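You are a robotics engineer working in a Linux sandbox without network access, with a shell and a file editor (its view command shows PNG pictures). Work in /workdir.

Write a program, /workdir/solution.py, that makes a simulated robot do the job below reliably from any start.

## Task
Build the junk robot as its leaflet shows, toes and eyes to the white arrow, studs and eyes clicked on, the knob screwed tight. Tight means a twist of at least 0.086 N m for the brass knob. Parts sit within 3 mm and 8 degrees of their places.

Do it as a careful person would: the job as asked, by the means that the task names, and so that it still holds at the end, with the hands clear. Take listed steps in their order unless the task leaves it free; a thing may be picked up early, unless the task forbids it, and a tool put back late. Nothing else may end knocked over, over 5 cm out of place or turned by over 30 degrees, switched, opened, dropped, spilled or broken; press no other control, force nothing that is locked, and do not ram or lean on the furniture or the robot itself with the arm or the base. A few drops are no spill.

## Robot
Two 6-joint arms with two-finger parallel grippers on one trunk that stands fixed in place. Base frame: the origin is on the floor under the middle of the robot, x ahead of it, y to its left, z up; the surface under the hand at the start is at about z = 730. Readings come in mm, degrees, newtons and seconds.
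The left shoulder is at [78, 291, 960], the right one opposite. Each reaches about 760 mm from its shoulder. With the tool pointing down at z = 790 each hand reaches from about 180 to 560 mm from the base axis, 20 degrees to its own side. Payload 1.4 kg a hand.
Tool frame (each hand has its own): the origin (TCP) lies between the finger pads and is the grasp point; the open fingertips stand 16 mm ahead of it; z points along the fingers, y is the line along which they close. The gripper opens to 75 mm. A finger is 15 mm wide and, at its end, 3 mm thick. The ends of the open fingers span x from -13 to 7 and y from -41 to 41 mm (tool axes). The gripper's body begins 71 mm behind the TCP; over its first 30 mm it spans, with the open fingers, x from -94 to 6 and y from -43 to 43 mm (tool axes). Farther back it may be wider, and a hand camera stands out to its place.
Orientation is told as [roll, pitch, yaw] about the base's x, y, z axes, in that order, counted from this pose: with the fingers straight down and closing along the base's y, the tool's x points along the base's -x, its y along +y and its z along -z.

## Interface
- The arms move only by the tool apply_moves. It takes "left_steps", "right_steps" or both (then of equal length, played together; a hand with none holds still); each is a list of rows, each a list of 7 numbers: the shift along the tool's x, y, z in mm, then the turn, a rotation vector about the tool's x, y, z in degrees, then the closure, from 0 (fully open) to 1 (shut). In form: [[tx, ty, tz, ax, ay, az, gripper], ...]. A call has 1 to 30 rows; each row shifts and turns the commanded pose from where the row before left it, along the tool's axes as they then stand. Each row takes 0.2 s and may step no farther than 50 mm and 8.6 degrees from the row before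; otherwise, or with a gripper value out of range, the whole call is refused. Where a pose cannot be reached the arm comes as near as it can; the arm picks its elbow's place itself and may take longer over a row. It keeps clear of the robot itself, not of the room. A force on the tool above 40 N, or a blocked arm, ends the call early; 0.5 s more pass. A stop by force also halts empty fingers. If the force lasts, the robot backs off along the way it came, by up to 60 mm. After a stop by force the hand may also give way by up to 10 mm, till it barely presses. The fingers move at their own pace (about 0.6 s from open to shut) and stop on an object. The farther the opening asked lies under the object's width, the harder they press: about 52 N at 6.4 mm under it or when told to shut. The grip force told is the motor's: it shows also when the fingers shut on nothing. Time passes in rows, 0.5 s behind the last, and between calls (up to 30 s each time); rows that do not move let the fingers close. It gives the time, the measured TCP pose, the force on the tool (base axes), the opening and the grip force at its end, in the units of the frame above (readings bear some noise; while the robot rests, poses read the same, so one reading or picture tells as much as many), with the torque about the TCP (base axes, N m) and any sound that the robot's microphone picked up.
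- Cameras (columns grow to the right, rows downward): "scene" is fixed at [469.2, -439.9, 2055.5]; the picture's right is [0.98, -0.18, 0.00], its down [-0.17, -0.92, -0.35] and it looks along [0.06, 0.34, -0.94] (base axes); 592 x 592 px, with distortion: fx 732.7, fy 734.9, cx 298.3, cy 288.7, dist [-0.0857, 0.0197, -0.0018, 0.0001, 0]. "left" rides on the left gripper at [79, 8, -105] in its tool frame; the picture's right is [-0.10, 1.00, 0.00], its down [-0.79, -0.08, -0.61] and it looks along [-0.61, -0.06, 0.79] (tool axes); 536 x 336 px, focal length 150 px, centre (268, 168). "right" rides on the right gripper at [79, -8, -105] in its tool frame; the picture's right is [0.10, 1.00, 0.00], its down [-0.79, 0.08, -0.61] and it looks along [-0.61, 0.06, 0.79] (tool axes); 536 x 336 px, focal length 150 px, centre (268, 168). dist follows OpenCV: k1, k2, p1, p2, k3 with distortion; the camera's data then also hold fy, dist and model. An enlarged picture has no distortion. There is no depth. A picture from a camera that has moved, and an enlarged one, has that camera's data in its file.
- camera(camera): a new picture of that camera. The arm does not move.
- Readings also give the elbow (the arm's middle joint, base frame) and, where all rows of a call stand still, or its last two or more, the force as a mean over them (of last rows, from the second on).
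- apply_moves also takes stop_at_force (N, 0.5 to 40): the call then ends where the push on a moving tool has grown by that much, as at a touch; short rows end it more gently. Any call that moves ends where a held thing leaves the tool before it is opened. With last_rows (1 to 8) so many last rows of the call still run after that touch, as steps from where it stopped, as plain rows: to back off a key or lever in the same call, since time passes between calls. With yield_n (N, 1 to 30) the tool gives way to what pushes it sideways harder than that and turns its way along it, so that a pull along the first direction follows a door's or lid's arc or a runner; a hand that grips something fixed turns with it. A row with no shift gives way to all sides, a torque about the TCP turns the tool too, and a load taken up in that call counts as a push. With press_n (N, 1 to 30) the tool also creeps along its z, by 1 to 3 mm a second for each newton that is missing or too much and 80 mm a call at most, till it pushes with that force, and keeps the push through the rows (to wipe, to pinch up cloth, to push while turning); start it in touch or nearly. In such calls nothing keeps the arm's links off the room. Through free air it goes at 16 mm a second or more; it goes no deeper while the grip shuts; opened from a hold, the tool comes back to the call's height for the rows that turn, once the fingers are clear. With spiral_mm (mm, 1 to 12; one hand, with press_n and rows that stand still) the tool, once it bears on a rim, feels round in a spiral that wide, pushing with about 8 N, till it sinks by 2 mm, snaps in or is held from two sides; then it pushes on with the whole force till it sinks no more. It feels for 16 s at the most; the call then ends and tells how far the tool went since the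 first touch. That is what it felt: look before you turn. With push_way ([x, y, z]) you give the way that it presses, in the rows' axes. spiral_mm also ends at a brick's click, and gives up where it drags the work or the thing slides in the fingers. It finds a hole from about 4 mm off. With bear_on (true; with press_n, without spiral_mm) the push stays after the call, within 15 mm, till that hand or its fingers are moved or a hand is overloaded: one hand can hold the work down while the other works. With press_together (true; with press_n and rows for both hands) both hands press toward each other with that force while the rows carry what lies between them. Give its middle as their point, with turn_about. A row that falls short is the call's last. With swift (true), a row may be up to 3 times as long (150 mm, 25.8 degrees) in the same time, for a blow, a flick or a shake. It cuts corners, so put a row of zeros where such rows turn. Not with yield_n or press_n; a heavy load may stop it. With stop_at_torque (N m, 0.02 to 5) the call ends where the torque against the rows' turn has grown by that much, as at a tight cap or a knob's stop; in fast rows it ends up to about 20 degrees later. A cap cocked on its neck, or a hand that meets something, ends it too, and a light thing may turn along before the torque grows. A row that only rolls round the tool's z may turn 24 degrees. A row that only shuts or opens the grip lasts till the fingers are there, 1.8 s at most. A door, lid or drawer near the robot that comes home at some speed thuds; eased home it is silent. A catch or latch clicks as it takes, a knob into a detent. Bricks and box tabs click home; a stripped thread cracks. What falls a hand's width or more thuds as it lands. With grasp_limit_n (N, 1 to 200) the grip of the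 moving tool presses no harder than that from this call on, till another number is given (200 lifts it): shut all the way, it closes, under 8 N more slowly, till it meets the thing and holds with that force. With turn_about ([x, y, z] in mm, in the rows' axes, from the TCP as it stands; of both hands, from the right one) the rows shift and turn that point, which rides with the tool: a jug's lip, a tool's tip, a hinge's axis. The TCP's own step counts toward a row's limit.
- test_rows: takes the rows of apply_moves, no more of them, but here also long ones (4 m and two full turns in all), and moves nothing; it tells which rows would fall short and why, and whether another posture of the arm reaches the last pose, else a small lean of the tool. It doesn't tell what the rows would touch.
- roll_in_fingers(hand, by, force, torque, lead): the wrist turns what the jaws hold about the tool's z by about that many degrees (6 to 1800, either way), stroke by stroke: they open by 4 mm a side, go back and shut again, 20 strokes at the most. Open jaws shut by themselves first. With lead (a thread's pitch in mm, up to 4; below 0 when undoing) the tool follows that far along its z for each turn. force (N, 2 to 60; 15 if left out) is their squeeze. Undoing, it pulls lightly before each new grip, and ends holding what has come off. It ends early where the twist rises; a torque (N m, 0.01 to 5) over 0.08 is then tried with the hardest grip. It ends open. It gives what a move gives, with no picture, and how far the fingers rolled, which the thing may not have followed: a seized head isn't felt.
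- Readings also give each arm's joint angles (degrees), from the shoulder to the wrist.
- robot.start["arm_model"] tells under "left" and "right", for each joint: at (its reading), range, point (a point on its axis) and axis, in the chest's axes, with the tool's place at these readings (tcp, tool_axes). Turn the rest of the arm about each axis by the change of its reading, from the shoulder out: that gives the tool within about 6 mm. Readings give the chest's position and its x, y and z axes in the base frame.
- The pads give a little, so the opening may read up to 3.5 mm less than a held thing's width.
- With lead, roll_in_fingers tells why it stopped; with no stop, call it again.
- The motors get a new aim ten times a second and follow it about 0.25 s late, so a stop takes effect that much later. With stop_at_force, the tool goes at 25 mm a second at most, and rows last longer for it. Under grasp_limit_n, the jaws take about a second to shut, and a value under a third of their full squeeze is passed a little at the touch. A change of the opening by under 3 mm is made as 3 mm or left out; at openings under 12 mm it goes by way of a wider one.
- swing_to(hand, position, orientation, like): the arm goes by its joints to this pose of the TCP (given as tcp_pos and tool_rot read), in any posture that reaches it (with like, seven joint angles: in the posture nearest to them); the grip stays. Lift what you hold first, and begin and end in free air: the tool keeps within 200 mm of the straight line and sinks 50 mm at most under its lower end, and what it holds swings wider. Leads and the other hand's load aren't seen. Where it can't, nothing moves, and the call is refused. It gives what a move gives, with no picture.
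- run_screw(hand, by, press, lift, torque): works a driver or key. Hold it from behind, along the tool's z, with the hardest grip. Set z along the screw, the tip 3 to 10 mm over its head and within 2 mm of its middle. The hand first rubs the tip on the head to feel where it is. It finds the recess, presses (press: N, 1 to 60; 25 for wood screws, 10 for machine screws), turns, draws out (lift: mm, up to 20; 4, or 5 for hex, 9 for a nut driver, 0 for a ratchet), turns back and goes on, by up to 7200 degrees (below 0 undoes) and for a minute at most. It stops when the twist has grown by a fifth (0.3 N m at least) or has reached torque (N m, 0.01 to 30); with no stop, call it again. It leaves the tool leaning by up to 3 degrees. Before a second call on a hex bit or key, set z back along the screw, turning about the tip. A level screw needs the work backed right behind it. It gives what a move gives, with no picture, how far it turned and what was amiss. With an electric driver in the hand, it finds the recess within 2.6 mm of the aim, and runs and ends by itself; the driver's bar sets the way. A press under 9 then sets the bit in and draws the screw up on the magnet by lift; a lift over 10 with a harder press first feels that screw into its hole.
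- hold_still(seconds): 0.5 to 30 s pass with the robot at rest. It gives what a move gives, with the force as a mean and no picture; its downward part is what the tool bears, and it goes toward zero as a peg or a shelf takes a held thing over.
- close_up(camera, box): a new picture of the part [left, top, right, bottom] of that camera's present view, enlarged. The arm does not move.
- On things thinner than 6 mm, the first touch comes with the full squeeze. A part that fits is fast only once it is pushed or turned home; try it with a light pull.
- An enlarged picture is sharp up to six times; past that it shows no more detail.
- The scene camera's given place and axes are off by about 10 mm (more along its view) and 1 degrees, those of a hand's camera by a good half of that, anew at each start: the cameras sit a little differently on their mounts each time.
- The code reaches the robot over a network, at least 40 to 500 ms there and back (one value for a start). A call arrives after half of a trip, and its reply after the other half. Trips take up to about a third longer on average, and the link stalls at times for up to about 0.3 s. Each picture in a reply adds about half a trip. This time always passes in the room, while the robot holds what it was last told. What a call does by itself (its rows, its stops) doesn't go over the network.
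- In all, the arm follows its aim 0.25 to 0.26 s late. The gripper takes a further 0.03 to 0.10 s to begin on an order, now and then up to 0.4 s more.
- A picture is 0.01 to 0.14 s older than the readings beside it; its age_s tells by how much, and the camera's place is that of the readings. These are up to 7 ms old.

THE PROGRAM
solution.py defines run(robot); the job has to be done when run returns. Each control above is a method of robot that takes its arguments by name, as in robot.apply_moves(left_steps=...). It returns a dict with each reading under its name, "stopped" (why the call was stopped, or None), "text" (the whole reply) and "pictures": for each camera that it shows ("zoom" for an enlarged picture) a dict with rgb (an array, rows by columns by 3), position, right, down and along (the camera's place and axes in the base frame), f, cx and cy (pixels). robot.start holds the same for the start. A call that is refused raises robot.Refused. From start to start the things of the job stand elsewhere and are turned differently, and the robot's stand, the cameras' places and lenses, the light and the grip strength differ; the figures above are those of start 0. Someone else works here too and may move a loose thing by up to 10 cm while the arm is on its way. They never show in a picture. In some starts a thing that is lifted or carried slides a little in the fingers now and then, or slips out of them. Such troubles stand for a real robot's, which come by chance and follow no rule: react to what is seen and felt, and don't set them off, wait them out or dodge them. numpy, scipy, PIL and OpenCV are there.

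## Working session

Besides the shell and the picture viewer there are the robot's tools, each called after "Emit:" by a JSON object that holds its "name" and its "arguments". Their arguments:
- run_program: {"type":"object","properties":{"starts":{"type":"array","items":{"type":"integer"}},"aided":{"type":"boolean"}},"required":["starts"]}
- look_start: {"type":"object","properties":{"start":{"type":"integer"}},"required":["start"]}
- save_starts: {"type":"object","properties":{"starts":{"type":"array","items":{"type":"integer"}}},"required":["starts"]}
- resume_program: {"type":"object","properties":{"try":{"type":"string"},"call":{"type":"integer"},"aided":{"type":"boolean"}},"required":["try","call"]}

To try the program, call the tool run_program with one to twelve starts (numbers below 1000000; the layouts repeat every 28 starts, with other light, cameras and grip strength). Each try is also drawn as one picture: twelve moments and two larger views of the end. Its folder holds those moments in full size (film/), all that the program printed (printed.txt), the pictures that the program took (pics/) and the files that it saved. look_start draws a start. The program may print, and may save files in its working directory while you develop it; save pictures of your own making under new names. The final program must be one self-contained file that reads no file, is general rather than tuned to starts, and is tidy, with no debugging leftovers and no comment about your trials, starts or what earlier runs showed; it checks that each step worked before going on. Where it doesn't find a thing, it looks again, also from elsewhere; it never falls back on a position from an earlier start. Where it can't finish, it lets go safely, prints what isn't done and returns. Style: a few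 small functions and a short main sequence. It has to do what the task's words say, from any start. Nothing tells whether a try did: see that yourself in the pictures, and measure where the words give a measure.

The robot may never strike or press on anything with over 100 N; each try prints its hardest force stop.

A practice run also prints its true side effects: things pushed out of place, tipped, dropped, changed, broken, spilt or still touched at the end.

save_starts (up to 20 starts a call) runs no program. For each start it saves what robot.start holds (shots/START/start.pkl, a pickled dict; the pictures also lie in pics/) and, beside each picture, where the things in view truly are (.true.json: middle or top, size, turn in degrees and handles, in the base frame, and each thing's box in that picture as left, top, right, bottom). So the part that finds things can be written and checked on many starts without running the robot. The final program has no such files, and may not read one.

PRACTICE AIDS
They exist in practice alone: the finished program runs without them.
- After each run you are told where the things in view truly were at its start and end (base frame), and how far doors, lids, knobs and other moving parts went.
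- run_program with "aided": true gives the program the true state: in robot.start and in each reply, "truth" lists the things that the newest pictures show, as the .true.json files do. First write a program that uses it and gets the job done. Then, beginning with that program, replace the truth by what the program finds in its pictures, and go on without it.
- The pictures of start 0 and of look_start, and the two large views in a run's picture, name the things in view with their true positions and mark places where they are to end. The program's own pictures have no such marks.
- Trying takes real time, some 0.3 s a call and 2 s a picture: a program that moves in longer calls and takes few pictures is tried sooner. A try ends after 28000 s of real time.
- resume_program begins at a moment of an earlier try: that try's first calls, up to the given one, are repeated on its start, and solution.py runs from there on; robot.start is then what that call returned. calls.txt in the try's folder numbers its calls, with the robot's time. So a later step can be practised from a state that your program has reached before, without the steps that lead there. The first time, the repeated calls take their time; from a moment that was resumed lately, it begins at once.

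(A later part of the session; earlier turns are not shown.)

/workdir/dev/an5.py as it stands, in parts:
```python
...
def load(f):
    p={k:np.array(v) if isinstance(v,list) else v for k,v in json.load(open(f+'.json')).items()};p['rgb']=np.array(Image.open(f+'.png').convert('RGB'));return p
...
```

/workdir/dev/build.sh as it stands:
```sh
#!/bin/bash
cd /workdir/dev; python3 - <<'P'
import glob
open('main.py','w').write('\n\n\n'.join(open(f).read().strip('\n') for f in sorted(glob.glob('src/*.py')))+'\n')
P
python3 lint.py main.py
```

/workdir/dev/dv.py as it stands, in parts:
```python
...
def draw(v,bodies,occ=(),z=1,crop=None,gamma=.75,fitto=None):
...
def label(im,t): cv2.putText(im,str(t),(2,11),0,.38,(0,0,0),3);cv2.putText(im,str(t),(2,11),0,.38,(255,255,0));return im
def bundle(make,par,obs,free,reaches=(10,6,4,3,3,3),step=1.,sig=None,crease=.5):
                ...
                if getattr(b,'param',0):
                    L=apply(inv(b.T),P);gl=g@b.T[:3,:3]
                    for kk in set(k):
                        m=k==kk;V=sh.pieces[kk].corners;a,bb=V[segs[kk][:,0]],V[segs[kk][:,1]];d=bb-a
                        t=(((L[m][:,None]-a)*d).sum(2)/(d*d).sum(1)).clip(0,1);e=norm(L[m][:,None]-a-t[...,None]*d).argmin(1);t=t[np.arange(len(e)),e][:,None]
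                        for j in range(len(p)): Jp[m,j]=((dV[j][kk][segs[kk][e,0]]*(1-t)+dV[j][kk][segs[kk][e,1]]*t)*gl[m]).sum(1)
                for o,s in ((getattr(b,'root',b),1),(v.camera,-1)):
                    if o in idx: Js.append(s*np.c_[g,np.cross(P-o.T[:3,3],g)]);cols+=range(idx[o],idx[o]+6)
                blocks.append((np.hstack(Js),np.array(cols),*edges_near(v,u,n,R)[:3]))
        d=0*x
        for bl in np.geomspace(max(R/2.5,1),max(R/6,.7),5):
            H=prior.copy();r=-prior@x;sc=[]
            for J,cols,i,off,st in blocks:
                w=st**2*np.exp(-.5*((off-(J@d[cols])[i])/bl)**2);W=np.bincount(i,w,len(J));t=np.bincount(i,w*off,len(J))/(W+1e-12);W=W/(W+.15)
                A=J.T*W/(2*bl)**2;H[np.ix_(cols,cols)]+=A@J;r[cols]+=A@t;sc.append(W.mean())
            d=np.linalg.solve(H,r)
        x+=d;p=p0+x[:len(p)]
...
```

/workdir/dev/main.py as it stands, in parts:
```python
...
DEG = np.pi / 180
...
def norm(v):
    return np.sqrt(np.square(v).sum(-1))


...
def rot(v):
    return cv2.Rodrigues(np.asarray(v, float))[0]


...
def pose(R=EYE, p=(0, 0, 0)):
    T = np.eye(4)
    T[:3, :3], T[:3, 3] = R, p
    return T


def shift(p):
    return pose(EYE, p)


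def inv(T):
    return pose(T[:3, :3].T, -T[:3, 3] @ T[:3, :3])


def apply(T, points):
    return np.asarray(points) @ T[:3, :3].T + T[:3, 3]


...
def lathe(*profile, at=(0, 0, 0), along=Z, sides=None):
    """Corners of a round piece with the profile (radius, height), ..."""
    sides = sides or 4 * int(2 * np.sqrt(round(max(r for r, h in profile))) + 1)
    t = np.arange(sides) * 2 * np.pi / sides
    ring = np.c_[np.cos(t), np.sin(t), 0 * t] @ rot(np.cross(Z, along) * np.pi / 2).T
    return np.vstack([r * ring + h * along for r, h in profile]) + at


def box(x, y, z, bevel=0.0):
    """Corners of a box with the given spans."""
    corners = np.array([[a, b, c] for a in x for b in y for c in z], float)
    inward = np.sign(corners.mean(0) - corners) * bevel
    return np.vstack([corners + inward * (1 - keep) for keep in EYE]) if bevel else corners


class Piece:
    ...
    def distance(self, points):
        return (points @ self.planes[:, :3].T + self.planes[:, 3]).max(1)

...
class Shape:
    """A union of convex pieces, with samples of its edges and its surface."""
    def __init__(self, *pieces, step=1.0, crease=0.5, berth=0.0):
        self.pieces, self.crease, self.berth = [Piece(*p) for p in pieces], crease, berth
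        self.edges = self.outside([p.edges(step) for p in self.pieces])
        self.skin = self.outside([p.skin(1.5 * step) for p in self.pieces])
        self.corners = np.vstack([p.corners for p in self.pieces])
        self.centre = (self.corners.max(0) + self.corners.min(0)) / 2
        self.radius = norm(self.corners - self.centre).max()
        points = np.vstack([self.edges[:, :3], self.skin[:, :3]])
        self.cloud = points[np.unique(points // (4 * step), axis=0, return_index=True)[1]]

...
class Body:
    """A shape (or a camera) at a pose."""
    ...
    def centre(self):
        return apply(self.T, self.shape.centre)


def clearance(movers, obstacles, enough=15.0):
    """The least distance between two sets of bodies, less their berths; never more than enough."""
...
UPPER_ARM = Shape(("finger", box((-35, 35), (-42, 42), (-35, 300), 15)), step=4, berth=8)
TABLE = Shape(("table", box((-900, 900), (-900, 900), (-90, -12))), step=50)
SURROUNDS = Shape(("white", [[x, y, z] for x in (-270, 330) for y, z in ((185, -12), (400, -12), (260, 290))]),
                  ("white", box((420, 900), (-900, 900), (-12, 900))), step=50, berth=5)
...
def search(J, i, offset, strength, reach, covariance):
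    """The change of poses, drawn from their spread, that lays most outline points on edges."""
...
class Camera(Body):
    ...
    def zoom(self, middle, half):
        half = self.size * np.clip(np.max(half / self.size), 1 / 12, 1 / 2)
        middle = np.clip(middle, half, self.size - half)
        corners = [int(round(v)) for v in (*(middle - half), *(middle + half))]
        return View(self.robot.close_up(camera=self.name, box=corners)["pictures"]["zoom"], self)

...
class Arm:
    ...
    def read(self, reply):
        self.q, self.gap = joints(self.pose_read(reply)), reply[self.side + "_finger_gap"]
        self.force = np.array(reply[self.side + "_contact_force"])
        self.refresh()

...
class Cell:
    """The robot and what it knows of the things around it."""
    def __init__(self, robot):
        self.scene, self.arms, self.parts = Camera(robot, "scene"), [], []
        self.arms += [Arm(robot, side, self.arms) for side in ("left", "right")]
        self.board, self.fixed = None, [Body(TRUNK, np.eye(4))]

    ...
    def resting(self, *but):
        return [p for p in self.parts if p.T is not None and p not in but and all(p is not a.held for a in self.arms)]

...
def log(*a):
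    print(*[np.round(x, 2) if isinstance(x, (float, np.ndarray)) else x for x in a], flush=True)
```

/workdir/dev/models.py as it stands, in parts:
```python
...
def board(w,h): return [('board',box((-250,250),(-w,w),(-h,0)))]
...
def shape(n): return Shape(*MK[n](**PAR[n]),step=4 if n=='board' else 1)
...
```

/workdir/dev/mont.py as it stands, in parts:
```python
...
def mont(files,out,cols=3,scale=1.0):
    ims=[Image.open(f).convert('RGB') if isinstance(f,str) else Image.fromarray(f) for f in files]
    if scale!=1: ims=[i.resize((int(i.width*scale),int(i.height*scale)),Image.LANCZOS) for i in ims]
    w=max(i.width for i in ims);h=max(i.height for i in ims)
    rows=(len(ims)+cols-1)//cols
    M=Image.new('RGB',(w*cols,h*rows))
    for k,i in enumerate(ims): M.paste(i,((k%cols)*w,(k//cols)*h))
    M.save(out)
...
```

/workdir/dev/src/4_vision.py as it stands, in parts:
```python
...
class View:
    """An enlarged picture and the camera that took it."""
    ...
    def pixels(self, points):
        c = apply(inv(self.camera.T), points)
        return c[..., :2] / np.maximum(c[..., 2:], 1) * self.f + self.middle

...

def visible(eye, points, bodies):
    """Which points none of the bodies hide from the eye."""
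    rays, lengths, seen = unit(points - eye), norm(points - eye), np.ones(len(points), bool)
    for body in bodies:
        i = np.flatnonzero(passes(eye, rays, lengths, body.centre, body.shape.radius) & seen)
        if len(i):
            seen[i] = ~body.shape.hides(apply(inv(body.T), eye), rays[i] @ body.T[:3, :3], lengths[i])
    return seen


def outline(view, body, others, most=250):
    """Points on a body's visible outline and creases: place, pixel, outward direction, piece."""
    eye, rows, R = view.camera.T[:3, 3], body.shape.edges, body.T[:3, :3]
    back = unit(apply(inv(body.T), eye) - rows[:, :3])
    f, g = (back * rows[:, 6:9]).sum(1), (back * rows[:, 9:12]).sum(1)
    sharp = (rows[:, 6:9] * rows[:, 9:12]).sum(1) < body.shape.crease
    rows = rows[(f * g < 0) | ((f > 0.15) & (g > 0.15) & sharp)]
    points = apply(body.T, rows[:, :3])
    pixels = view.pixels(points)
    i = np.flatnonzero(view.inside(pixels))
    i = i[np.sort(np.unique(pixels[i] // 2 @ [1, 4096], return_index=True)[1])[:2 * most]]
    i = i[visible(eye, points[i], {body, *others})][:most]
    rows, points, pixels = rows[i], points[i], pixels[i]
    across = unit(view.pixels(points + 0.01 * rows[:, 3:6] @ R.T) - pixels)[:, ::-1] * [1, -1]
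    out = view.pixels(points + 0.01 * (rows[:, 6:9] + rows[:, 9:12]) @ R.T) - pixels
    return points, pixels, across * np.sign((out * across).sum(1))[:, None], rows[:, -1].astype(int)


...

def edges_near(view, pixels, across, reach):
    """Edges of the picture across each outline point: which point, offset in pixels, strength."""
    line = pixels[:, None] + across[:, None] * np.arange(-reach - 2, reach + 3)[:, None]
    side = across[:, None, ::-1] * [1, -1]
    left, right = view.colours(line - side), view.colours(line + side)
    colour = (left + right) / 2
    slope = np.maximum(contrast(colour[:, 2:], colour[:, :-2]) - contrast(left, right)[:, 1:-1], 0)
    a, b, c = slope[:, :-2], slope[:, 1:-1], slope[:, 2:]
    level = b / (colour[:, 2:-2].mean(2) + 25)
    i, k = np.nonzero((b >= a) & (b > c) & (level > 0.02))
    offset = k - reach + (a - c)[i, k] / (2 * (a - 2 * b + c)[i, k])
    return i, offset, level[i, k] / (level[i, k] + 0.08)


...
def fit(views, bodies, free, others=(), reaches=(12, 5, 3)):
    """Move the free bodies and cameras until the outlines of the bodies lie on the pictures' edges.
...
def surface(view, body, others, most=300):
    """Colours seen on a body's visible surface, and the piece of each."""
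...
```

```bash
cd /workdir/dev; python3 - <<'E'
s=open('src/3_parts.py').read()
s='''# Red over green and blue over green (as logarithms, the board being neutral), their slack, least and most brightness.
COLOURS = {"teal": (-0.45, -0.03, 0.07, -1.4, -0.1), "steel": (0.02, -0.04, 0.06, -1.2, 0.8),
           "brass": (0.2, -0.62, 0.06, -1.3, 0.7), "copper": (0.5, -0.45, 0.06, -1.3, 0.6),
           "blue": (-0.36, 0.38, 0.1, -1.4, 0.3), "iron": (0.08, -0.055, 0.035, -1.4, -0.4),
           "white": (0.035, -0.065, 0.025, -0.6, 0.8), "cream": (0.05, -0.13, 0.025, -0.9, 0.7),
           "wood": (0.18, -0.27, 0.04, -1.0, 0.5), "red": (0.82, -0.04, 0.08, -1.5, 0.2),
           "dark": (0, 0, 9, -9, -0.6), "finger": (0.02, -0.04, 0.1, -9, -0.3), "any": (0, 0, 9, -9, 9)}


class Kind(Shape):
    """A sort of part. Its origin is the mouth of its hole, its z runs up the hole, its front is -y.

    rests: the ways in which it can lie; grips: where the fingers can take it, as (point, width, bearings of closing).
    """

    def __init__(self, name, *pieces, rests=(0, 90, 180), grips=(), plain=True, ends_alike=False):
        super().__init__(*pieces)
        self.name, self.grips, self.plain, self.ends_alike = name, grips, plain, ends_alike
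        self.rests = [rot(np.multiply(r if np.ndim(r) else r * Y, DEG)) for r in rests]


def bore(radius, height):
    return "dark", lathe((radius, -0.1), (radius, height + 0.1), sides=16)


def peg(colour, radius, start, end, **where):
    return colour, lathe((radius, start), (radius, end - 1.5), (radius - 1, end), sides=12, **where)


def cog(colour, radius, hole):
    tooth = np.array([[x, s * w, z] for x, w in ((radius - 3.3, 1.9), (radius, 1.05)) for s in (1, -1) for z in (0, 2.95)])
    return [(colour, lathe((8, 1), (8, 11.2), (7.2, 12))), (colour, lathe((radius - 2.8, 0), (radius - 2.8, 3))),
            bore(hole, 12), *[(colour, tooth @ rot(Z * k * np.pi / 7)) for k in range(14)]]


ALL_ROUND = None
STAND = Kind("iron stand", ("iron", lathe((62, 0), (62, 7.7), (54.8, 15.9))),
             ("white", [[x, y, z] for x, y in ((-7.1, -40), (7.1, -40), (0, -50.2)) for z in (15.9, 16.1)]),
             *[peg("steel", 3, 15, 98.2, at=(x, 0, 0)) for x in (-19, 19)],
             rests=[0], grips=[((0, 0, 45), 44, [0])], plain=False)
SHOE = Kind("copper shoe", ("copper", lathe((11.6, 0), (12, 0.4), (12, 11.2), (11.1, 12.1))),
            ("copper", np.vstack([box((-11.5, 11.5), (-15, -7), (0, 10), 1.4)] + [
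                lathe((8.5, 0), (10.5, 2), (10.5, 8.5), (9.1, 10), at=(x, -22.9, 0)) for x in (-1.8, 1.8)])),
            bore(3.3, 12.1), rests=(0, 90, -90, 180), plain=False,
            grips=[((0, -12, 6), 24, [0]), ((0, 0, 6), 24, [-20, 20])])
REEL = Kind("red reel", ("red", lathe((12.35, 1), (12.35, 31))), ("wood", lathe((12.95, 0), (12.95, 2.5))),
            ("wood", lathe((12.95, 29.5), (12.95, 32))), bore(3.3, 32),
            rests=(0, 90), grips=[((0, 0, 20), 26, ALL_ROUND)], ends_alike=True)
CHINA = Kind("china bead", ("cream", lathe((8.05, 0), (10.55, 2), (10.95, 5), (10.95, 9), (10.55, 12), (8.05, 14))),
             ("any", bore(3.3, 14)[1]), rests=(0, 90), grips=[((0, 0, 7), 22, ALL_ROUND)], ends_alike=True)
TIN = Kind("tea tin", ("teal", box((-36.9, 36.9), (-22, 22), (0, 61))),
           ("steel", box((-37.9, 37.9), (-22.9, 22.9), (60.1, 69.9), 1)), peg("steel", 3, 68, 164.4),
           peg("brass", 2.5, 20, 37, at=(0, 0, 42), along=-Y),
           *[peg("brass", 2.5, 35, 57, at=(0, 0, 49), along=s * X) for s in (1, -1)],
           *[peg("brass", 2.5, 68, 77, at=(x, 0, 0)) for x in (-29, 29)],
           rests=(0, 90 * X, -75 * X), grips=[((0, 0, 110), 6, ALL_ROUND)], plain=False)
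STUD = Kind("shoulder stud", ("brass", lathe((7.45, 0), (7.45, 7.9), (6.5, 9.9), (3.8, 11.5), (0.5, 12))), bore(2.8, 5),
            grips=[((0, 0, 5), 15, ALL_ROUND)])
COG = Kind("red cog", *cog("red", 16, 2.8), rests=(0, 135, 180), grips=[((0, 0, 8), 16, ALL_ROUND)])
LIMB = Kind("spring arm", ("brass", lathe((7.9, 0), (8.7, 0.8), (8.7, 11.2), (7.9, 12))),
            ("any", lathe((4.6, 7), (4.6, 56), at=(0, 0, 6), along=-Y)), bore(2.8, 12),
            ("brass", box((-8.2, 8.2), (-64, -55.2), (0, 12), 0.8)),
            *[("brass", box((s * 8, s * 5.3), (-76, -63), (1.8, 10.2), 0.6)) for s in (1, -1)],
            rests=(0, 90), grips=[((0, 0, 6), 17.4, [-30, 0, 30]), ((0, -63, 6), 16.4, [0])], plain=False, ends_alike=True)
COLLAR = Kind("collar cog", *cog("brass", 16.95, 3.3), rests=(0, 135, 180), grips=[((0, 0, 8), 16, ALL_ROUND)])
HEAD = Kind("spice tin", ("cream", box((-25, 25), (-18, 18), (0, 36), 0.4)), ("any", bore(3.3, 36)[1]),
            *[peg("brass", 2.5, 17, 25, at=(x, 0, 23), along=-Y) for x in (-12.5, 12.5)],
            rests=(0, 90, -90, 180, -90 * X), grips=[((0, 0, 22), 50, [0]), ((0, 0, 30), 36, [90])], plain=False)
EYEBALL = Kind("eye", ("white", lathe((8.5, 0), (9.5, 1), (9.5, 9), (8.5, 10))),
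               ("dark", lathe((4.7, 9), (4.7, 10.2), (1, 11))), bore(2.8, 5), grips=[((0, 0, 5), 19, ALL_ROUND)])
DOME = Kind("bell dome", ("copper", lathe((21.95, 0), (21.95, 9.9), (18.75, 16.3), (12.95, 20.6), (5, 22))), bore(3.3, 22),
            rests=(0, 180), grips=[((0, 0, 6), 44, ALL_ROUND)])
BLUE = Kind("blue bead", ("blue", lathe((7.05, 0), (8.7, 1.6), (9.45, 4.5), (9.45, 9.5), (8.7, 12.4), (7.05, 14))),
            bore(3.3, 14), rests=(0, 90), grips=[((0, 0, 7), 19, ALL_ROUND)], ends_alike=True)
KNOB = Kind("brass knob", ("brass", lathe((13, 6), (13, 15), (8, 18), (0.5, 19.5))), ("brass", lathe((7, 0), (7, 7))),
            bore(3.3, 5), rests=(0, 45, 90, 165), grips=[((0, 0, 11), 26, ALL_ROUND)])

'''+s.replace('("table"','("any"').replace('("white"','("any"')
s=s.replace('TABLE = ','BOARD = Shape(("any", box((-250, 250), (-165, 165), (-12, 0))), step=4)\nTABLE = ')
open('src/3_parts.py','w').write(s)

s=open('src/2_shape.py').read()
s=s.replace("""        self.edges = self.outside(""","""        self.colours = np.array([COLOURS[p.colour] for p in self.pieces])
        self.edges = self.outside(""")
open('src/2_shape.py','w').write(s)

s=open('src/4_vision.py').read()
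s=s.replace('''def visible(eye''','''def tints(rgb):
    red, green, blue = np.moveaxis(np.log(rgb + 12), -1, 0)
    return red - green, blue - green, (red + green + blue) / 3 - np.float32(np.log(140))


def likeness(tint, colour):
    """From 0 to 1, how well tints go with an entry of COLOURS; glare may have paled them."""
    (a, b, light), (red, blue, slack, least, most) = tint, colour
    depth = np.clip((a * red + b * blue) / (red ** 2 + blue ** 2 + 1e-9), 0.9 - min(np.max(slack), 0.06) * 6, 1.3)
    off = ((a - depth * red) ** 2 + (b - depth * blue) ** 2) / slack ** 2
    return np.exp(-0.5 * (off + ((light - np.clip(light, least, most)) / 0.15) ** 2))


def visible(eye''')
s=s.replace('place, pixel, outward direction, piece."""','place, pixel, outward direction, piece."""')
s=s.replace('def edges_near(view, pixels, across, reach):','def edges_near(view, pixels, across, paint, reach):')
s=s.replace('''    return i, offset, level[i, k] / (level[i, k] + 0.08)''','''    inner, outer = (likeness(tints(colour[i, k + n]), paint[i].T) if len(i) else 0 for n in (0, 4))
    vivid = norm(paint[i, :2]) > 0.25
    level = level[i, k] * (0.25 + 0.75 * inner) * (1 - 0.5 * outer * vivid)
    return i, offset, level / (level + 0.06) * (0.7 + 0.3 * inner)''')
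s=s.replace('edges_near(view, pixels, across, reach)\n','edges_near(view, pixels, across, body.shape.colours[piece], reach)\n')
s=s.replace("0.9 - min(np.max(slack), 0.06) * 6","0.9 - 6 * np.minimum(slack, 0.06)")
s+='''

def colour_match(views, body, others):
    """From 0 to 1, how well the pictures show a body's colours where it is thought to be."""
    colours, piece = map(np.concatenate, zip(*[surface(view, body, others) for view in views]))
    names = np.array([p.colour for p in body.shape.pieces])[piece]
    like = likeness(tints(colours), body.shape.colours[piece].T)
    groups = [like[names == name] for name in set(names) - {"any"}]
    return sum(g.sum() / np.sqrt(len(g)) for g in groups) / (sum(np.sqrt(len(g)) for g in groups) + 0.5)
'''
open('src/4_vision.py','w').write(s)
s=open('dv.py').read()
s=s.replace("edges_near(v,u,n,R)","edges_near(v,u,n,b.shape.colours[k],R)")
s+="\nCOLOURS.update(hole=COLOURS['any'],black=COLOURS['dark'],thread=COLOURS['red'],spring=COLOURS['any'],board=COLOURS['any'])\n"
open('dv.py','w').write(s)
E
cat > src/8_find.py <<'E'
# ---------------------------------------------------------------- finding things

def ground(cell, points):
    """Height of the board or the table under each point."""
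    on_board = (abs(apply(inv(cell.board.T), points)[..., :2]) < BOARD.pieces[0].half[:2]).all(-1)
    return cell.board.T[2, 3] - 12 * ~on_board


def ray(view, pixels):
    u = (pixels - view.middle) / view.f
    return np.concatenate([u, np.ones_like(u[..., :1])], -1) @ view.camera.T[:3, :3].T


def settle(cell, body, eye):
    """Slide a body along the line of sight until it lies on what is under it."""
    sight = (body.centre - eye) / (body.centre - eye)[2]
    for _ in range(3):
        points = apply(body.T, np.vstack([body.shape.cloud, body.shape.corners]))
        body.T = shift(sight * (ground(cell, points) - points[:, 2]).max()) @ body.T


def paint(view, bodies, canvas, values=None, corner=0, scale=1):
    """Draw the bodies' pieces on a canvas from far to near."""
    pieces = [(apply(b.T, p.corners), p.colour) for b in bodies for p in b.shape.pieces]
    depths = [apply(inv(view.camera.T), corners)[:, 2].min() for corners, _ in pieces]
    for n in np.argsort(depths)[::-1]:
        if depths[n] > 5:
            hull = cv2.convexHull(np.rint((view.pixels(pieces[n][0]) - corner) * scale * 8).astype(np.int32))
            cv2.fillConvexPoly(canvas, hull, values[pieces[n][1]] if values else 1, shift=3)
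    return canvas


def ways_to_lie(cell, kind, place):
    """Orientations that a part may have at a place: resting on a face, or leaning over the board's edge."""
    out = abs(apply(inv(cell.board.T), place)[:2]) - BOARD.pieces[0].half[:2]
    outward = cell.board.T[:3, out.argmax()] * np.sign(apply(inv(cell.board.T), place)[out.argmax()])
    leans = (12, 28, 45, 60) if abs(out.max()) < kind.radius < 50 or kind is LIMB and abs(out.max()) < 80 else ()
    for lean, rest in [(0, r) for r in kind.rests] + [(a, r) for a in leans for r in kind.rests if abs(r[2, 2]) > 0.99]:
        count = 1 if kind.plain and abs(rest[2, 2]) > 0.99 else int(np.clip(kind.radius * 1.3, 18, 60))
        yield lean, [rot(np.cross(Z, outward) * lean * DEG) @ rot(Z * 2 * np.pi * n / count) @ rest for n in range(count)]


def best_guesses(cell, view, maps, kind, frame):
    """For each way to lie, the pose in which a kind of part covers the colours in a frame of the picture best."""
    eye, sight = view.camera.T[:3, 3], ray(view, frame[:2] + frame[2:] / 2)
    place = eye + sight * (cell.board.T[2, 3] + min(kind.centre[2], 30) - eye[2]) / sight[2]
    density = view.f / apply(inv(view.camera.T), place)[2]
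    scale = min(1, (10 + 0.45 * kind.radius) / kind.radius / density)
    half = int(1.2 * kind.radius * density * scale) + 4
    reach = half + int(0.4 * half + (frame[2:].max() / 3 + 35 * density * (kind.radius > 40)) * scale)
    corner = view.pixels(place) - reach / scale
    names = sorted({p.colour for p in kind.pieces} - {"any"})
    crops = [cv2.warpAffine(maps[n], np.c_[np.eye(2), -corner] * scale, (2 * reach, 2 * reach)) for n in names]
    values, guesses = {n: k + 1 for k, n in enumerate(names + ["any"])}, []
    for lean, turns in ways_to_lie(cell, kind, place):
        trials = []
        for R in turns:
            body = Body(kind, pose(R, place - R @ kind.centre))
            stamp = paint(view, [body], np.zeros((2 * half, 2 * half), np.uint8), values,
                          view.pixels(place) - half / scale, scale)
            masks = [np.float32(stamp == values[n]) for n in names]
            masks = [m / np.sqrt(m.sum() + 9) / sum(np.sqrt(k.sum()) for k in masks) for m in masks]
            rim = np.float32((cv2.dilate(stamp, np.ones((5, 5))) > 0) & (stamp == 0))
            masks[names.index(kind.pieces[0].colour)] -= 0.8 * rim / rim.sum()
            match = sum(cv2.matchTemplate(c, np.float32(m), cv2.TM_CCORR) for c, m in zip(crops, masks))
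            _, score, _, at = cv2.minMaxLoc(match)
            body.T = shift(eye + ray(view, corner + np.add(at, half) / scale) * view.f / density - place) @ body.T
            trials.append((score, lean, body))
        trials.sort(key=lambda t: -t[0])
        opposite = [t for t in trials if np.trace(t[2].T[:3, :3].T @ trials[0][2].T[:3, :3]) < 0]
        guesses += trials[:1] + opposite[:1]
    top = max(g[0] for g in guesses)
    return sorted([g for g in guesses if g[0] > max(0.3, top - 0.15)], key=lambda g: g[1] / 500 - g[0])[:6]


def colour_maps(cell, view, kinds):
    """For each colour of these kinds, where the picture shows it on the table, apart from known things."""
    sight = ray(view, np.dstack(np.meshgrid(*map(np.arange, view.size))))
    eye = view.camera.T[:3, 3]
    below = apply(inv(cell.board.T), eye + sight * (cell.board.T[2, 3] - eye[2]) / np.minimum(sight[..., 2:], -0.01))
    known = paint(view, [b for b in cell.screens() if b is not cell.board], np.zeros(view.size[::-1], np.uint8))
    tall = 120 * (TIN in kinds)
    free = (abs(below[..., :2] - [0, -10]) < [420, 225 + tall]).all(-1) & (cv2.dilate(known, np.ones((3, 3))) == 0)
    tint = tints(view.smooth * view.camera.gain)
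    return {p.colour: np.float32(likeness(tint, COLOURS[p.colour]) * free) for k in kinds for p in k.pieces[:4]}


def proposals(cell, view, kinds):
    """Scored poses for parts of these kinds in one picture."""
    maps, found, screens = colour_maps(cell, view, kinds), [], cell.screens()
    for kind in kinds:
        mask = cv2.morphologyEx(np.uint8(maps[kind.pieces[0].colour] > 0.5), cv2.MORPH_OPEN, np.ones((3, 3)))
        for blob in cv2.connectedComponentsWithStats(cv2.dilate(mask, np.ones((3, 3))))[2][1:]:
            depth = (cell.board.T[2, 3] - view.camera.T[2, 3]) / ray(view, blob[:2] + blob[2:4] / 2)[2]
            size = np.sqrt(blob[4]) * depth / view.f
            if not 0.6 * kind.pieces[0].radius < size < 3 * kind.radius:
                continue
            for _, lean, body in best_guesses(cell, view, maps, kind, blob[:4]):
                tilt = 0.12 if lean or 0.1 < abs(body.T[2, 2]) < 0.99 else 1e-4
                for reaches in ((int(3 * view.f / depth) + 4, 4), (3, 3)):
                    settle(cell, body, view.camera.T[:3, 3])
                    score = fit([view], [body], {body: [1.5, 1.5, 0.01, tilt, tilt, 0.1]}, screens, reaches)[0]
                found.append((score * np.sqrt(colour_match([view], body, screens)) - 0.02 * (body.T[2, 2] < 0.999), body))
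    return found


def recognise(cell, views):
    """Give a pose to each part that has none and that shows in the views."""
    for large in (True, False):
        kinds = [k for k in dict.fromkeys(p.shape for p in cell.parts if p.T is None) if (k.radius > 30) == large]
        found = [f for view in views if kinds for f in proposals(cell, view, kinds)]
        for score, body in sorted(found, key=lambda f: -f[0]):
            lost = [p for p in cell.parts if p.T is None and p.shape is body.shape]
            if lost and score > 0.36 and clearance([body], cell.resting() + cell.fixed[:1]) > -2:
                lost[0].T = body.T
                log("found", body.shape.name, score, body.centre, np.arccos(body.T[2, 2].clip(-1, 1)) / DEG)


def survey(cell):
    return [cell.scene.view(apply(cell.board.T, [x, y, 10]), 150) for x in (-240, -80, 80, 240) for y in (-130, 0, 130)]


def find_board(cell):
    """The board's pose, roughly: where a grey rectangle of its size lies on the coloured table."""
    view, level, step = View(cell.scene.data, cell.scene), 742, 6
    places = np.dstack([*np.meshgrid(np.arange(-100, 1100, step), np.arange(-700, 700, step)), np.zeros((234, 200)) + level])
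    red, blue, light = tints(view.colours(cell.scene.pixels(places)))
    green = -(red + blue) / 2
    grey = np.float32((abs(green) < 0.045) & (light > -0.6)) - np.float32(green > 0.07)
    trials = []
    for turn in np.arange(-90, 90, 2) * DEG:
        offsets = np.dstack(np.meshgrid(*[np.arange(-60, 61) * step] * 2)) @ rot(Z * turn)[:2, :2]
        outside = (abs(offsets) - BOARD.pieces[0].half[:2]).max(2)
        _, score, _, at = cv2.minMaxLoc(cv2.filter2D(grey, -1, np.float32(np.sign(-outside) * (abs(outside) < 40))))
        trials.append((score, pose(rot(Z * turn), places[at[1], at[0]])))
    T = max(trials, key=lambda t: t[0])[1]
    T = T if T[:3, 1] @ T[:3, 3] > 0 else T @ pose(rot(Z * np.pi))
    cell.board = Body(BOARD, T)
    cell.fixed += [cell.board, Body(TABLE, T), Body(SURROUNDS, T)]


def balance(cell, views):
    """Set a camera's gain so that the board looks middle grey."""
    colours = np.vstack([surface(view, cell.board, cell.screens())[0] for view in views])
    views[0].camera.gain *= 128 / np.median(colours, 0)


def align_scene(cell):
    """Correct the scene camera's pose on the board's edges, then find the parts."""
    whole, start, trials = cell.scene.view(cell.board.centre, 360), cell.scene.T, []
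    for _ in range(4):
        cell.scene.T = start
        score = fit([whole], [cell.board], {cell.scene: [7, 7, 15, .012, .012, .015]}, cell.screens(), (40, 12, 4, 3))
        trials.append((score[0], cell.scene.T))
    cell.scene.T = max(trials, key=lambda t: t[0])[1]
    views = survey(cell)
    log("board", fit(views, [cell.board], {cell.scene: [5, 5, 8, .004, .004, .002]}, cell.screens(), (6, 4, 3)))
    balance(cell, views)
    recognise(cell, views)
E
python3 - <<'E'
s=open('src/7_cell.py').read()
s=s.replace('''        self.scene, self.arms, self.parts = Camera(robot, "scene"), [], []
''','''        self.scene, self.arms = Camera(robot, "scene"), []
        self.parts = [Body(k, None) for k in (STAND, SHOE, SHOE, REEL, REEL, CHINA, CHINA, TIN, STUD, STUD, COG, LIMB, LIMB,
                                              COLLAR, HEAD, EYEBALL, EYEBALL, DOME, BLUE, KNOB)]
''')
open('src/7_cell.py','w').write(s)
s=open('lint.py').read();print(s)
E
sed -i 's/python3 lint.py main.py/python3 lint.py main.py | grep -v " in top"/' build.sh; ./build.sh
cat > t_find.py <<'E'
from dv import *
main.log=lambda *a:LOG.append(a)
class Fake:
    def __init__(s,L): s.start=L['start'];s.tiles=[p for p,T in L['tiles']]
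    def close_up(s,camera,box):
        d=s.start['pictures']['scene'];u=(np.reshape(box,(2,2))-[d['cx'],d['cy']])/d['f'];m=u.mean(0);u=u/(1+d['dist'][0]*(m@m))
        f=592/(u[1,0]-u[0,0]);c=-u[0]*f;im=np.zeros((592,592,3),np.uint8);im[:]=(80,105,90)
        for p in s.tiles:
            k=f/p['f'];M=np.array([[k,0,c[0]-.5-k*(p['cx']-.5)],[0,k,c[1]-.5-k*(p['cy']-.5)]])
            cv2.warpAffine(cv2.GaussianBlur(p['rgb'],(0,0),max(.01,.5*(1/k-1))),M,(592,592),im,cv2.INTER_LINEAR,cv2.BORDER_TRANSPARENT)
        return {'pictures':{'zoom':dict(rgb=im,f=f,cx=c[0],cy=c[1])}}
ims=[]
for k in map(int,sys.argv[1:]):
    LOG=[];L=pickle.load(open(f'../runs/006_start{k}/log.pkl','rb'));t=time.process_time();cell=Cell(Fake(L));find_board(cell)
    for a in cell.arms: a.q=np.array([75*a.sign,-10,15,70,0,0])*DEG
    align_scene(cell);print(k,'cpu %.1f'%(time.process_time()-t),cell.board.T[:3,3],LOG[0],'missing',[p.shape.name for p in cell.parts if p.T is None])
    print('  ',' '.join('%s %.2f/%d'%(l[1].split()[-1] if 'bead' not in l[1] and 'tin' not in l[1] else l[1].split()[0],l[2],l[4]) for l in LOG[1:]))
    for p in cell.parts:
        ims.append(label(draw(cell.scene.view(p.centre,100),[p],cell.screens(),crop=78,fitto=1.25),'') if p.T is not None else np.zeros((78,78,3),np.uint8))
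mont(ims,'../tmp/a.png',20)
E
python3 t_find.py 0 1 4 7 9 12
```

```text
import sys,ast,builtins,symtable,runpy
f=sys.argv[1];src=open(f).read();g=runpy.run_path(f)
def walk(t):
    for s in t.get_symbols():
        if s.is_global() and s.is_referenced() and s.get_name() not in g and not hasattr(builtins,s.get_name()): print('UNDEFINED',s.get_name(),'in',t.get_name())
    for c in t.get_children(): walk(c)
walk(symtable.symtable(src,f,'exec'))

0 cpu 44.7 [494.   8. 742.] ('board', array([0.77])) missing []
   spice 0.69/0 stand 0.67/0 tea 0.61/0 arm 0.55/0 arm 0.55/0 stud 0.71/0 stud 0.71/0 china 0.69/0 china 0.69/0 dome 0.68/0 blue 0.68/0 eye 0.64/0 eye 0.64/0 shoe 0.61/0 reel 0.61/0 shoe 0.61/0 reel 0.60/0 cog 0.57/0 cog 0.56/0 knob 0.54/0
1 cpu 55.4 [440.  80. 742.] ('board', array([0.71])) missing []
   spice 0.67/0 stand 0.63/0 tea 0.57/0 arm 0.55/5 arm 0.55/5 stud 0.70/0 stud 0.70/0 dome 0.66/0 cog 0.65/0 eye 0.63/1 shoe 0.63/2 shoe 0.63/0 eye 0.63/1 blue 0.60/37 cog 0.59/0 china 0.58/0 reel 0.57/0 reel 0.57/0 china 0.57/0 knob 0.51/39
4 cpu 49.9 [428. 140. 742.] ('board', array([0.68])) missing []
   spice 0.65/0 stand 0.62/0 arm 0.54/11 arm 0.54/11 tea 0.54/0 stud 0.71/0 stud 0.71/0 dome 0.69/0 blue 0.64/0 shoe 0.64/171 china 0.63/0 china 0.63/0 shoe 0.62/169 cog 0.60/0 eye 0.58/89 reel 0.58/1 reel 0.57/0 eye 0.57/89 cog 0.51/0 knob 0.48/47
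7 cpu 59.5 [392.  80. 742.] ('board', array([0.7])) missing []
   stand 0.68/0 spice 0.66/0 tea 0.61/0 arm 0.59/0 arm 0.59/0 stud 0.72/0 stud 0.71/0 dome 0.69/0 china 0.66/0 china 0.66/0 eye 0.65/0 shoe 0.65/177 shoe 0.65/177 blue 0.63/0 eye 0.59/0 reel 0.58/0 cog 0.57/0 reel 0.57/0 knob 0.56/47 cog 0.56/0
9 cpu 52.1 [440. 110. 742.] ('board', array([0.7])) missing []
   spice 0.67/0 stand 0.59/0 arm 0.56/3 arm 0.55/4 tea 0.48/0 dome 0.70/0 stud 0.70/0 stud 0.70/0 blue 0.68/2 shoe 0.64/151 shoe 0.64/151 china 0.62/0 china 0.61/0 reel 0.58/0 cog 0.57/0 reel 0.56/0 cog 0.55/0 knob 0.51/42 eye 0.47/0 eye 0.46/0
12 cpu 43.4 [452. 104. 742.] ('board', array([0.72])) missing []
   spice 0.68/0 stand 0.63/0 arm 0.60/0 tea 0.59/0 arm 0.51/1 stud 0.69/0 stud 0.68/0 eye 0.67/0 eye 0.67/0 dome 0.65/0 blue 0.65/4 china 0.63/0 cog 0.63/0 china 0.63/0 reel 0.58/0 cog 0.58/0 reel 0.58/0 knob 0.57/0 shoe 0.55/11 shoe 0.55/12
```

View /workdir/tmp/a.png

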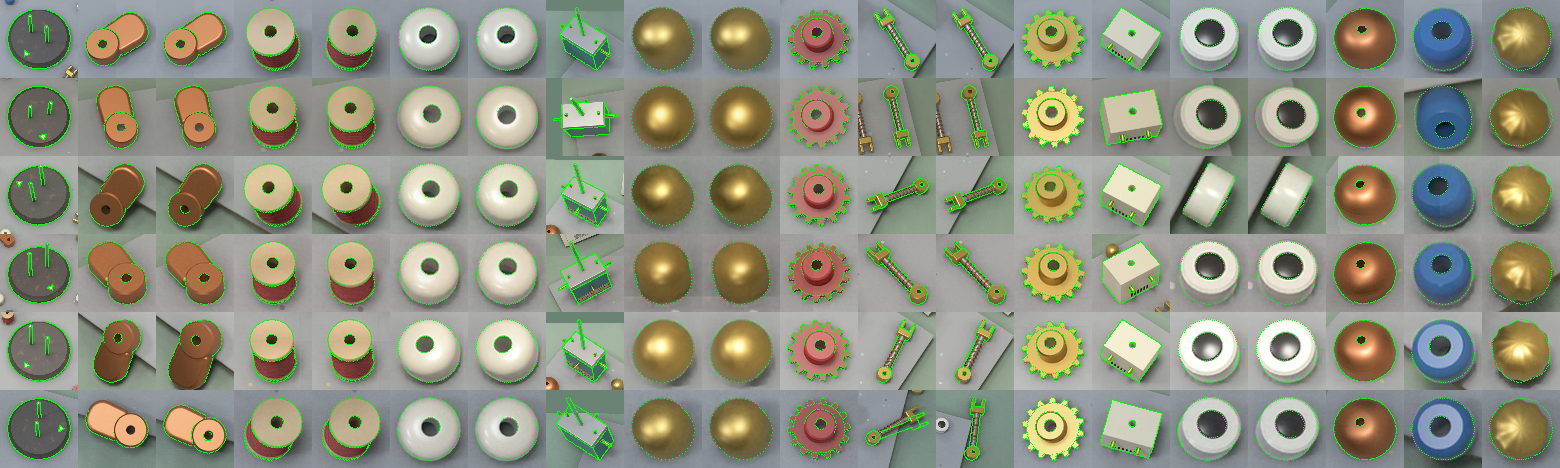

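```bash
cd /workdir/dev; cat > ed.py <<'E'
import glob,re
def rep(old,new,count=1):
    hits=[f for f in sorted(glob.glob('/workdir/dev/src/*.py')) if old in open(f).read()]
    assert len(hits)==1,(old,hits)
    s=open(hits[0]).read();assert count==0 or s.count(old)==count,(old,s.count(old));open(hits[0],'w').write(s.replace(old,new))
def func(name,new,cls=False):
    """replace a top-level def/class (or a method) by new text"""
    ind='    ' if cls else ''
    pat=re.compile(r'^'+ind+r'(def|class) '+name+r'\b.*?(?=^(?:'+(r'    \S|' if cls else '')+r'\S)|\Z)',re.S|re.M)
    hits=[f for f in sorted(glob.glob('/workdir/dev/src/*.py')) if pat.search(open(f).read())]
    assert len(hits)==1,(name,hits)
    s=open(hits[0]).read();assert len(pat.findall(s))==1,name
    open(hits[0],'w').write(pat.sub(lambda m:(new.strip('\n')+('\n\n' if cls else '\n\n\n')) if new else '',s))
E
cat > show.py <<'E'
import sys,re
s=open('/workdir/dev/main.py').read()
for n in sys.argv[1:]:
    for m in re.finditer(r'^( *)(def|class) '+n+r'\b.*?\n(?=(?:\1)?\S|\Z)',s,re.S|re.M): print(m.group(0).rstrip())
E
python3 - <<'E'
from ed import *
func('survey','''
def survey(cell):
    """One sharp picture of the board and its surroundings, joined from enlarged ones."""
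    camera = cell.scene
    spots = camera.pixels(apply(cell.board.T, [[x, y, z] for x in range(-380, 400, 20) for y in range(-220, 240, 20)
                                               for z in (0, 100 * (abs(x) < 260 and abs(y) < 170))]))
    spots = spots[((spots > 0) & (spots < camera.size)).all(1)]
    side = max(camera.data["f"] * 250 / norm(cell.board.centre - camera.T[:3, 3]), camera.size[0] / 6.2)
    tiles = [camera.zoom(spots.min(0) + (n + 0.5) * side, side * 0.53) for n in np.unique((spots - spots.min(0)) // side, axis=0)]
    f = min(t.f for t in tiles)
    middle = np.max([t.middle * f / t.f for t in tiles], 0)
    size = (middle + np.max([(t.size - t.middle) * f / t.f for t in tiles], 0)).astype(int)
    rgb = np.zeros((*size[::-1], 3), np.uint8)
    for t in tiles:
        warp = np.c_[np.eye(2) * f / t.f, middle - t.middle * f / t.f]
        cv2.warpAffine(t.rgb, warp, size, rgb, cv2.INTER_LINEAR, cv2.BORDER_TRANSPARENT)
    return View({"rgb": rgb, "f": f, "cx": middle[0] + 0.5, "cy": middle[1] + 0.5}, camera)
''')
rep('''    views = survey(cell)
''','''    views = [survey(cell)]
''')
func('colour_maps','''
def colour_maps(cell, view, kinds):
    """For each colour of these kinds, where the picture (at half size) shows it, apart from known things."""
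    sight = ray(view, np.dstack(np.meshgrid(*[np.arange(0, n, 8) for n in view.size])))
    eye = view.camera.T[:3, 3]
    below = apply(inv(cell.board.T), eye + sight * (cell.board.T[2, 3] - eye[2]) / np.minimum(sight[..., 2:], -0.01))
    known = paint(view, [b for b in cell.screens() if b is not cell.board], np.zeros(view.size[::-1], np.uint8))
    free = cv2.dilate(known, np.ones((3, 3)))[::2, ::2] == 0
    table = (abs(below[..., :2]) < [420, 230 + 120 * (TIN in kinds)]).all(-1)
    free &= table.repeat(4, 0).repeat(4, 1)[:free.shape[0], :free.shape[1]]
    tint = tints(view.smooth[::2, ::2] * view.camera.gain)
    return {name: np.float32(likeness(tint, COLOURS[name]) * free) for name in {p.colour for k in kinds for p in k.pieces}}
''')
rep("np.c_[np.eye(2), -corner] * scale","np.c_[2 * np.eye(2), -corner] * scale")
func('proposals','''
def credit(views, body, screens, edge_score):
    """How believable a fitted pose is; most parts lie as they are meant to."""
    up = abs(body.T[2, 2]) if body.shape.ends_alike else body.T[2, 2]
    return edge_score * np.sqrt(colour_match(views, body, screens)) - 0.03 * (up < 0.999) - 0.03 * (up < 0.75)


def proposals(cell, view, kinds):
    """Scored poses for parts of these kinds in one picture."""
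    maps, found, screens = colour_maps(cell, view, kinds), [], cell.screens()
    for kind in kinds:
        mask = cv2.morphologyEx(np.uint8(maps[kind.pieces[0].colour] > 0.5), cv2.MORPH_OPEN, np.ones((2, 2)))
        for blob in cv2.connectedComponentsWithStats(cv2.dilate(mask, np.ones((2, 2))))[2][1:] * [2, 2, 2, 2, 4]:
            depth = (cell.board.T[2, 3] - view.camera.T[2, 3]) / ray(view, blob[:2] + blob[2:4] / 2)[2]
            if not 0.6 * kind.pieces[0].radius < np.sqrt(blob[4]) * depth / view.f < 3 * kind.radius:
                continue
            for _, lean, body in best_guesses(cell, view, maps, kind, blob[:4]):
                tilt = 0.12 if lean or 0.1 < abs(body.T[2, 2]) < 0.99 else 1e-4
                for reaches in ((int(3 * view.f / depth) + 4, 4), (3, 3)):
                    settle(cell, body, view.camera.T[:3, 3])
                    score = fit([view], [body], {body: [1.5, 1.5, 0.01, tilt, tilt, 0.1]}, screens, reaches)[0]
                found.append((credit([view], body, screens, score), body))
    return found


def overlap(a, b):
    return any(p.distance(apply(inv(b.T) @ a.T, [q.centre for q in a.shape.pieces])).min() < 1
               for p in b.shape.pieces) or clearance([a], [b]) < -3
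''')
rep("clearance([body], cell.resting() + cell.fixed[:1]) > -2","not any(overlap(body, p) for p in cell.resting())")
E
./build.sh; python3 -m cProfile -s tottime t_find.py 1 | head -22 | cut -c1-230; python3 t_find.py 0 1 4 7 9 12
```

```text
1 cpu 14.5 [440.  80. 742.] ('board', array([0.68])) missing ['red reel', 'eye']
   spice 0.68/0 stand 0.61/0 tea 0.58/0 arm 0.51/5 arm 0.49/0 stud 0.69/0 stud 0.69/0 dome 0.65/0 cog 0.64/0 shoe 0.63/0 eye 0.61/0 china 0.59/0 cog 0.57/0 reel 0.57/0 china 0.54/0 shoe 0.47/174 blue 0.42/0 knob 0.41/49
         3593103 function calls (3577377 primitive calls) in 16.537 seconds

   Ordered by: internal time

   ncalls  tottime  percall  cumtime  percall filename:lineno(function)
    12529    6.649    0.001    6.649    0.001 {matchTemplate}
      708    0.738    0.001    0.738    0.001 {warpAffine}
      170    0.737    0.004    1.076    0.006 main.py:381(search)
   110782    0.705    0.000    0.705    0.000 {method 'reduce' of 'numpy.ufunc' objects}
   137806    0.529    0.000    0.548    0.000 main.py:46(apply)
     1461    0.478    0.000    0.478    0.000 {GaussianBlur}
       51    0.424    0.008    9.929    0.195 main.py:866(best_guesses)
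    41849    0.305    0.000    0.736    0.000 main.py:300(pixels)
     6098    0.285    0.000    1.682    0.000 main.py:845(paint)
    25006    0.267    0.000    0.267    0.000 main.py:161(passes)
       90    0.248    0.003    0.248    0.003 {filter2D}
    81120    0.239    0.000    0.521    0.000 main.py:42(inv)
     2086    0.186    0.000    0.356    0.000 main.py:148(hides)
      337    0.176    0.001    3.212    0.010 main.py:397(fit)
    96344    0.173    0.000    0.236    0.000 _twodim_base_impl.py:176(eye)
0 cpu 14.1 [494.   8. 742.] ('board', array([0.74])) missing []
   spice 0.67/0 stand 0.63/0 tea 0.58/0 arm 0.51/0 arm 0.43/0 stud 0.71/0 stud 0.68/0 china 0.68/0 blue 0.67/0 dome 0.66/0 eye 0.63/0 eye 0.61/0 shoe 0.59/0 reel 0.58/0 cog 0.56/0 reel 0.55/0 china 0.55/0 cog 0.53/0 shoe 0.48/0 knob 0.37/45
1 cpu 12.9 [440.  80. 742.] ('board', array([0.68])) missing ['red reel', 'eye']
   spice 0.67/0 stand 0.61/0 tea 0.57/0 arm 0.51/5 arm 0.49/0 stud 0.69/0 stud 0.69/0 dome 0.64/0 cog 0.64/0 shoe 0.63/0 eye 0.61/1 china 0.60/0 cog 0.57/0 reel 0.56/0 china 0.54/0 shoe 0.47/174 blue 0.42/0 knob 0.41/49
4 cpu 13.8 [428. 140. 742.] ('board', array([0.64])) missing []
   spice 0.63/0 stand 0.57/0 tea 0.51/0 arm 0.49/11 arm 0.49/0 stud 0.70/0 stud 0.70/0 dome 0.69/0 china 0.65/0 china 0.64/0 blue 0.61/0 cog 0.58/0 shoe 0.56/172 reel 0.55/0 shoe 0.53/0 eye 0.52/89 reel 0.51/0 cog 0.49/0 knob 0.42/40 eye 0.41/89
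7 cpu 16.3 [392.  80. 742.] ('board', array([0.67])) missing ['eye', 'brass knob']
   stand 0.67/0 spice 0.65/0 tea 0.59/0 arm 0.55/0 arm 0.44/12 stud 0.70/0 stud 0.67/0 dome 0.66/0 shoe 0.64/0 blue 0.63/0 china 0.63/0 shoe 0.60/30 eye 0.57/0 reel 0.57/0 china 0.55/0 cog 0.54/0 reel 0.53/0 cog 0.53/0
9 cpu 17.1 [440. 110. 742.] ('board', array([0.68])) missing ['spring arm', 'eye']
   spice 0.64/0 stand 0.52/0 arm 0.50/4 tea 0.47/0 stud 0.70/0 dome 0.69/0 stud 0.69/0 blue 0.63/0 china 0.60/0 shoe 0.59/26 china 0.57/0 cog 0.57/0 shoe 0.55/0 cog 0.53/0 reel 0.53/0 reel 0.50/89 eye 0.46/0 knob 0.45/42
12 cpu 13.4 [452. 104. 742.] ('board', array([0.68])) missing ['red reel', 'red reel', 'brass knob']
   spice 0.68/0 stand 0.61/0 arm 0.48/1 tea 0.45/0 arm 0.45/0 stud 0.68/0 eye 0.67/0 stud 0.65/0 dome 0.64/0 china 0.63/0 blue 0.61/8 cog 0.60/0 china 0.59/0 cog 0.57/0 shoe 0.53/11 shoe 0.45/0 eye 0.43/0
```

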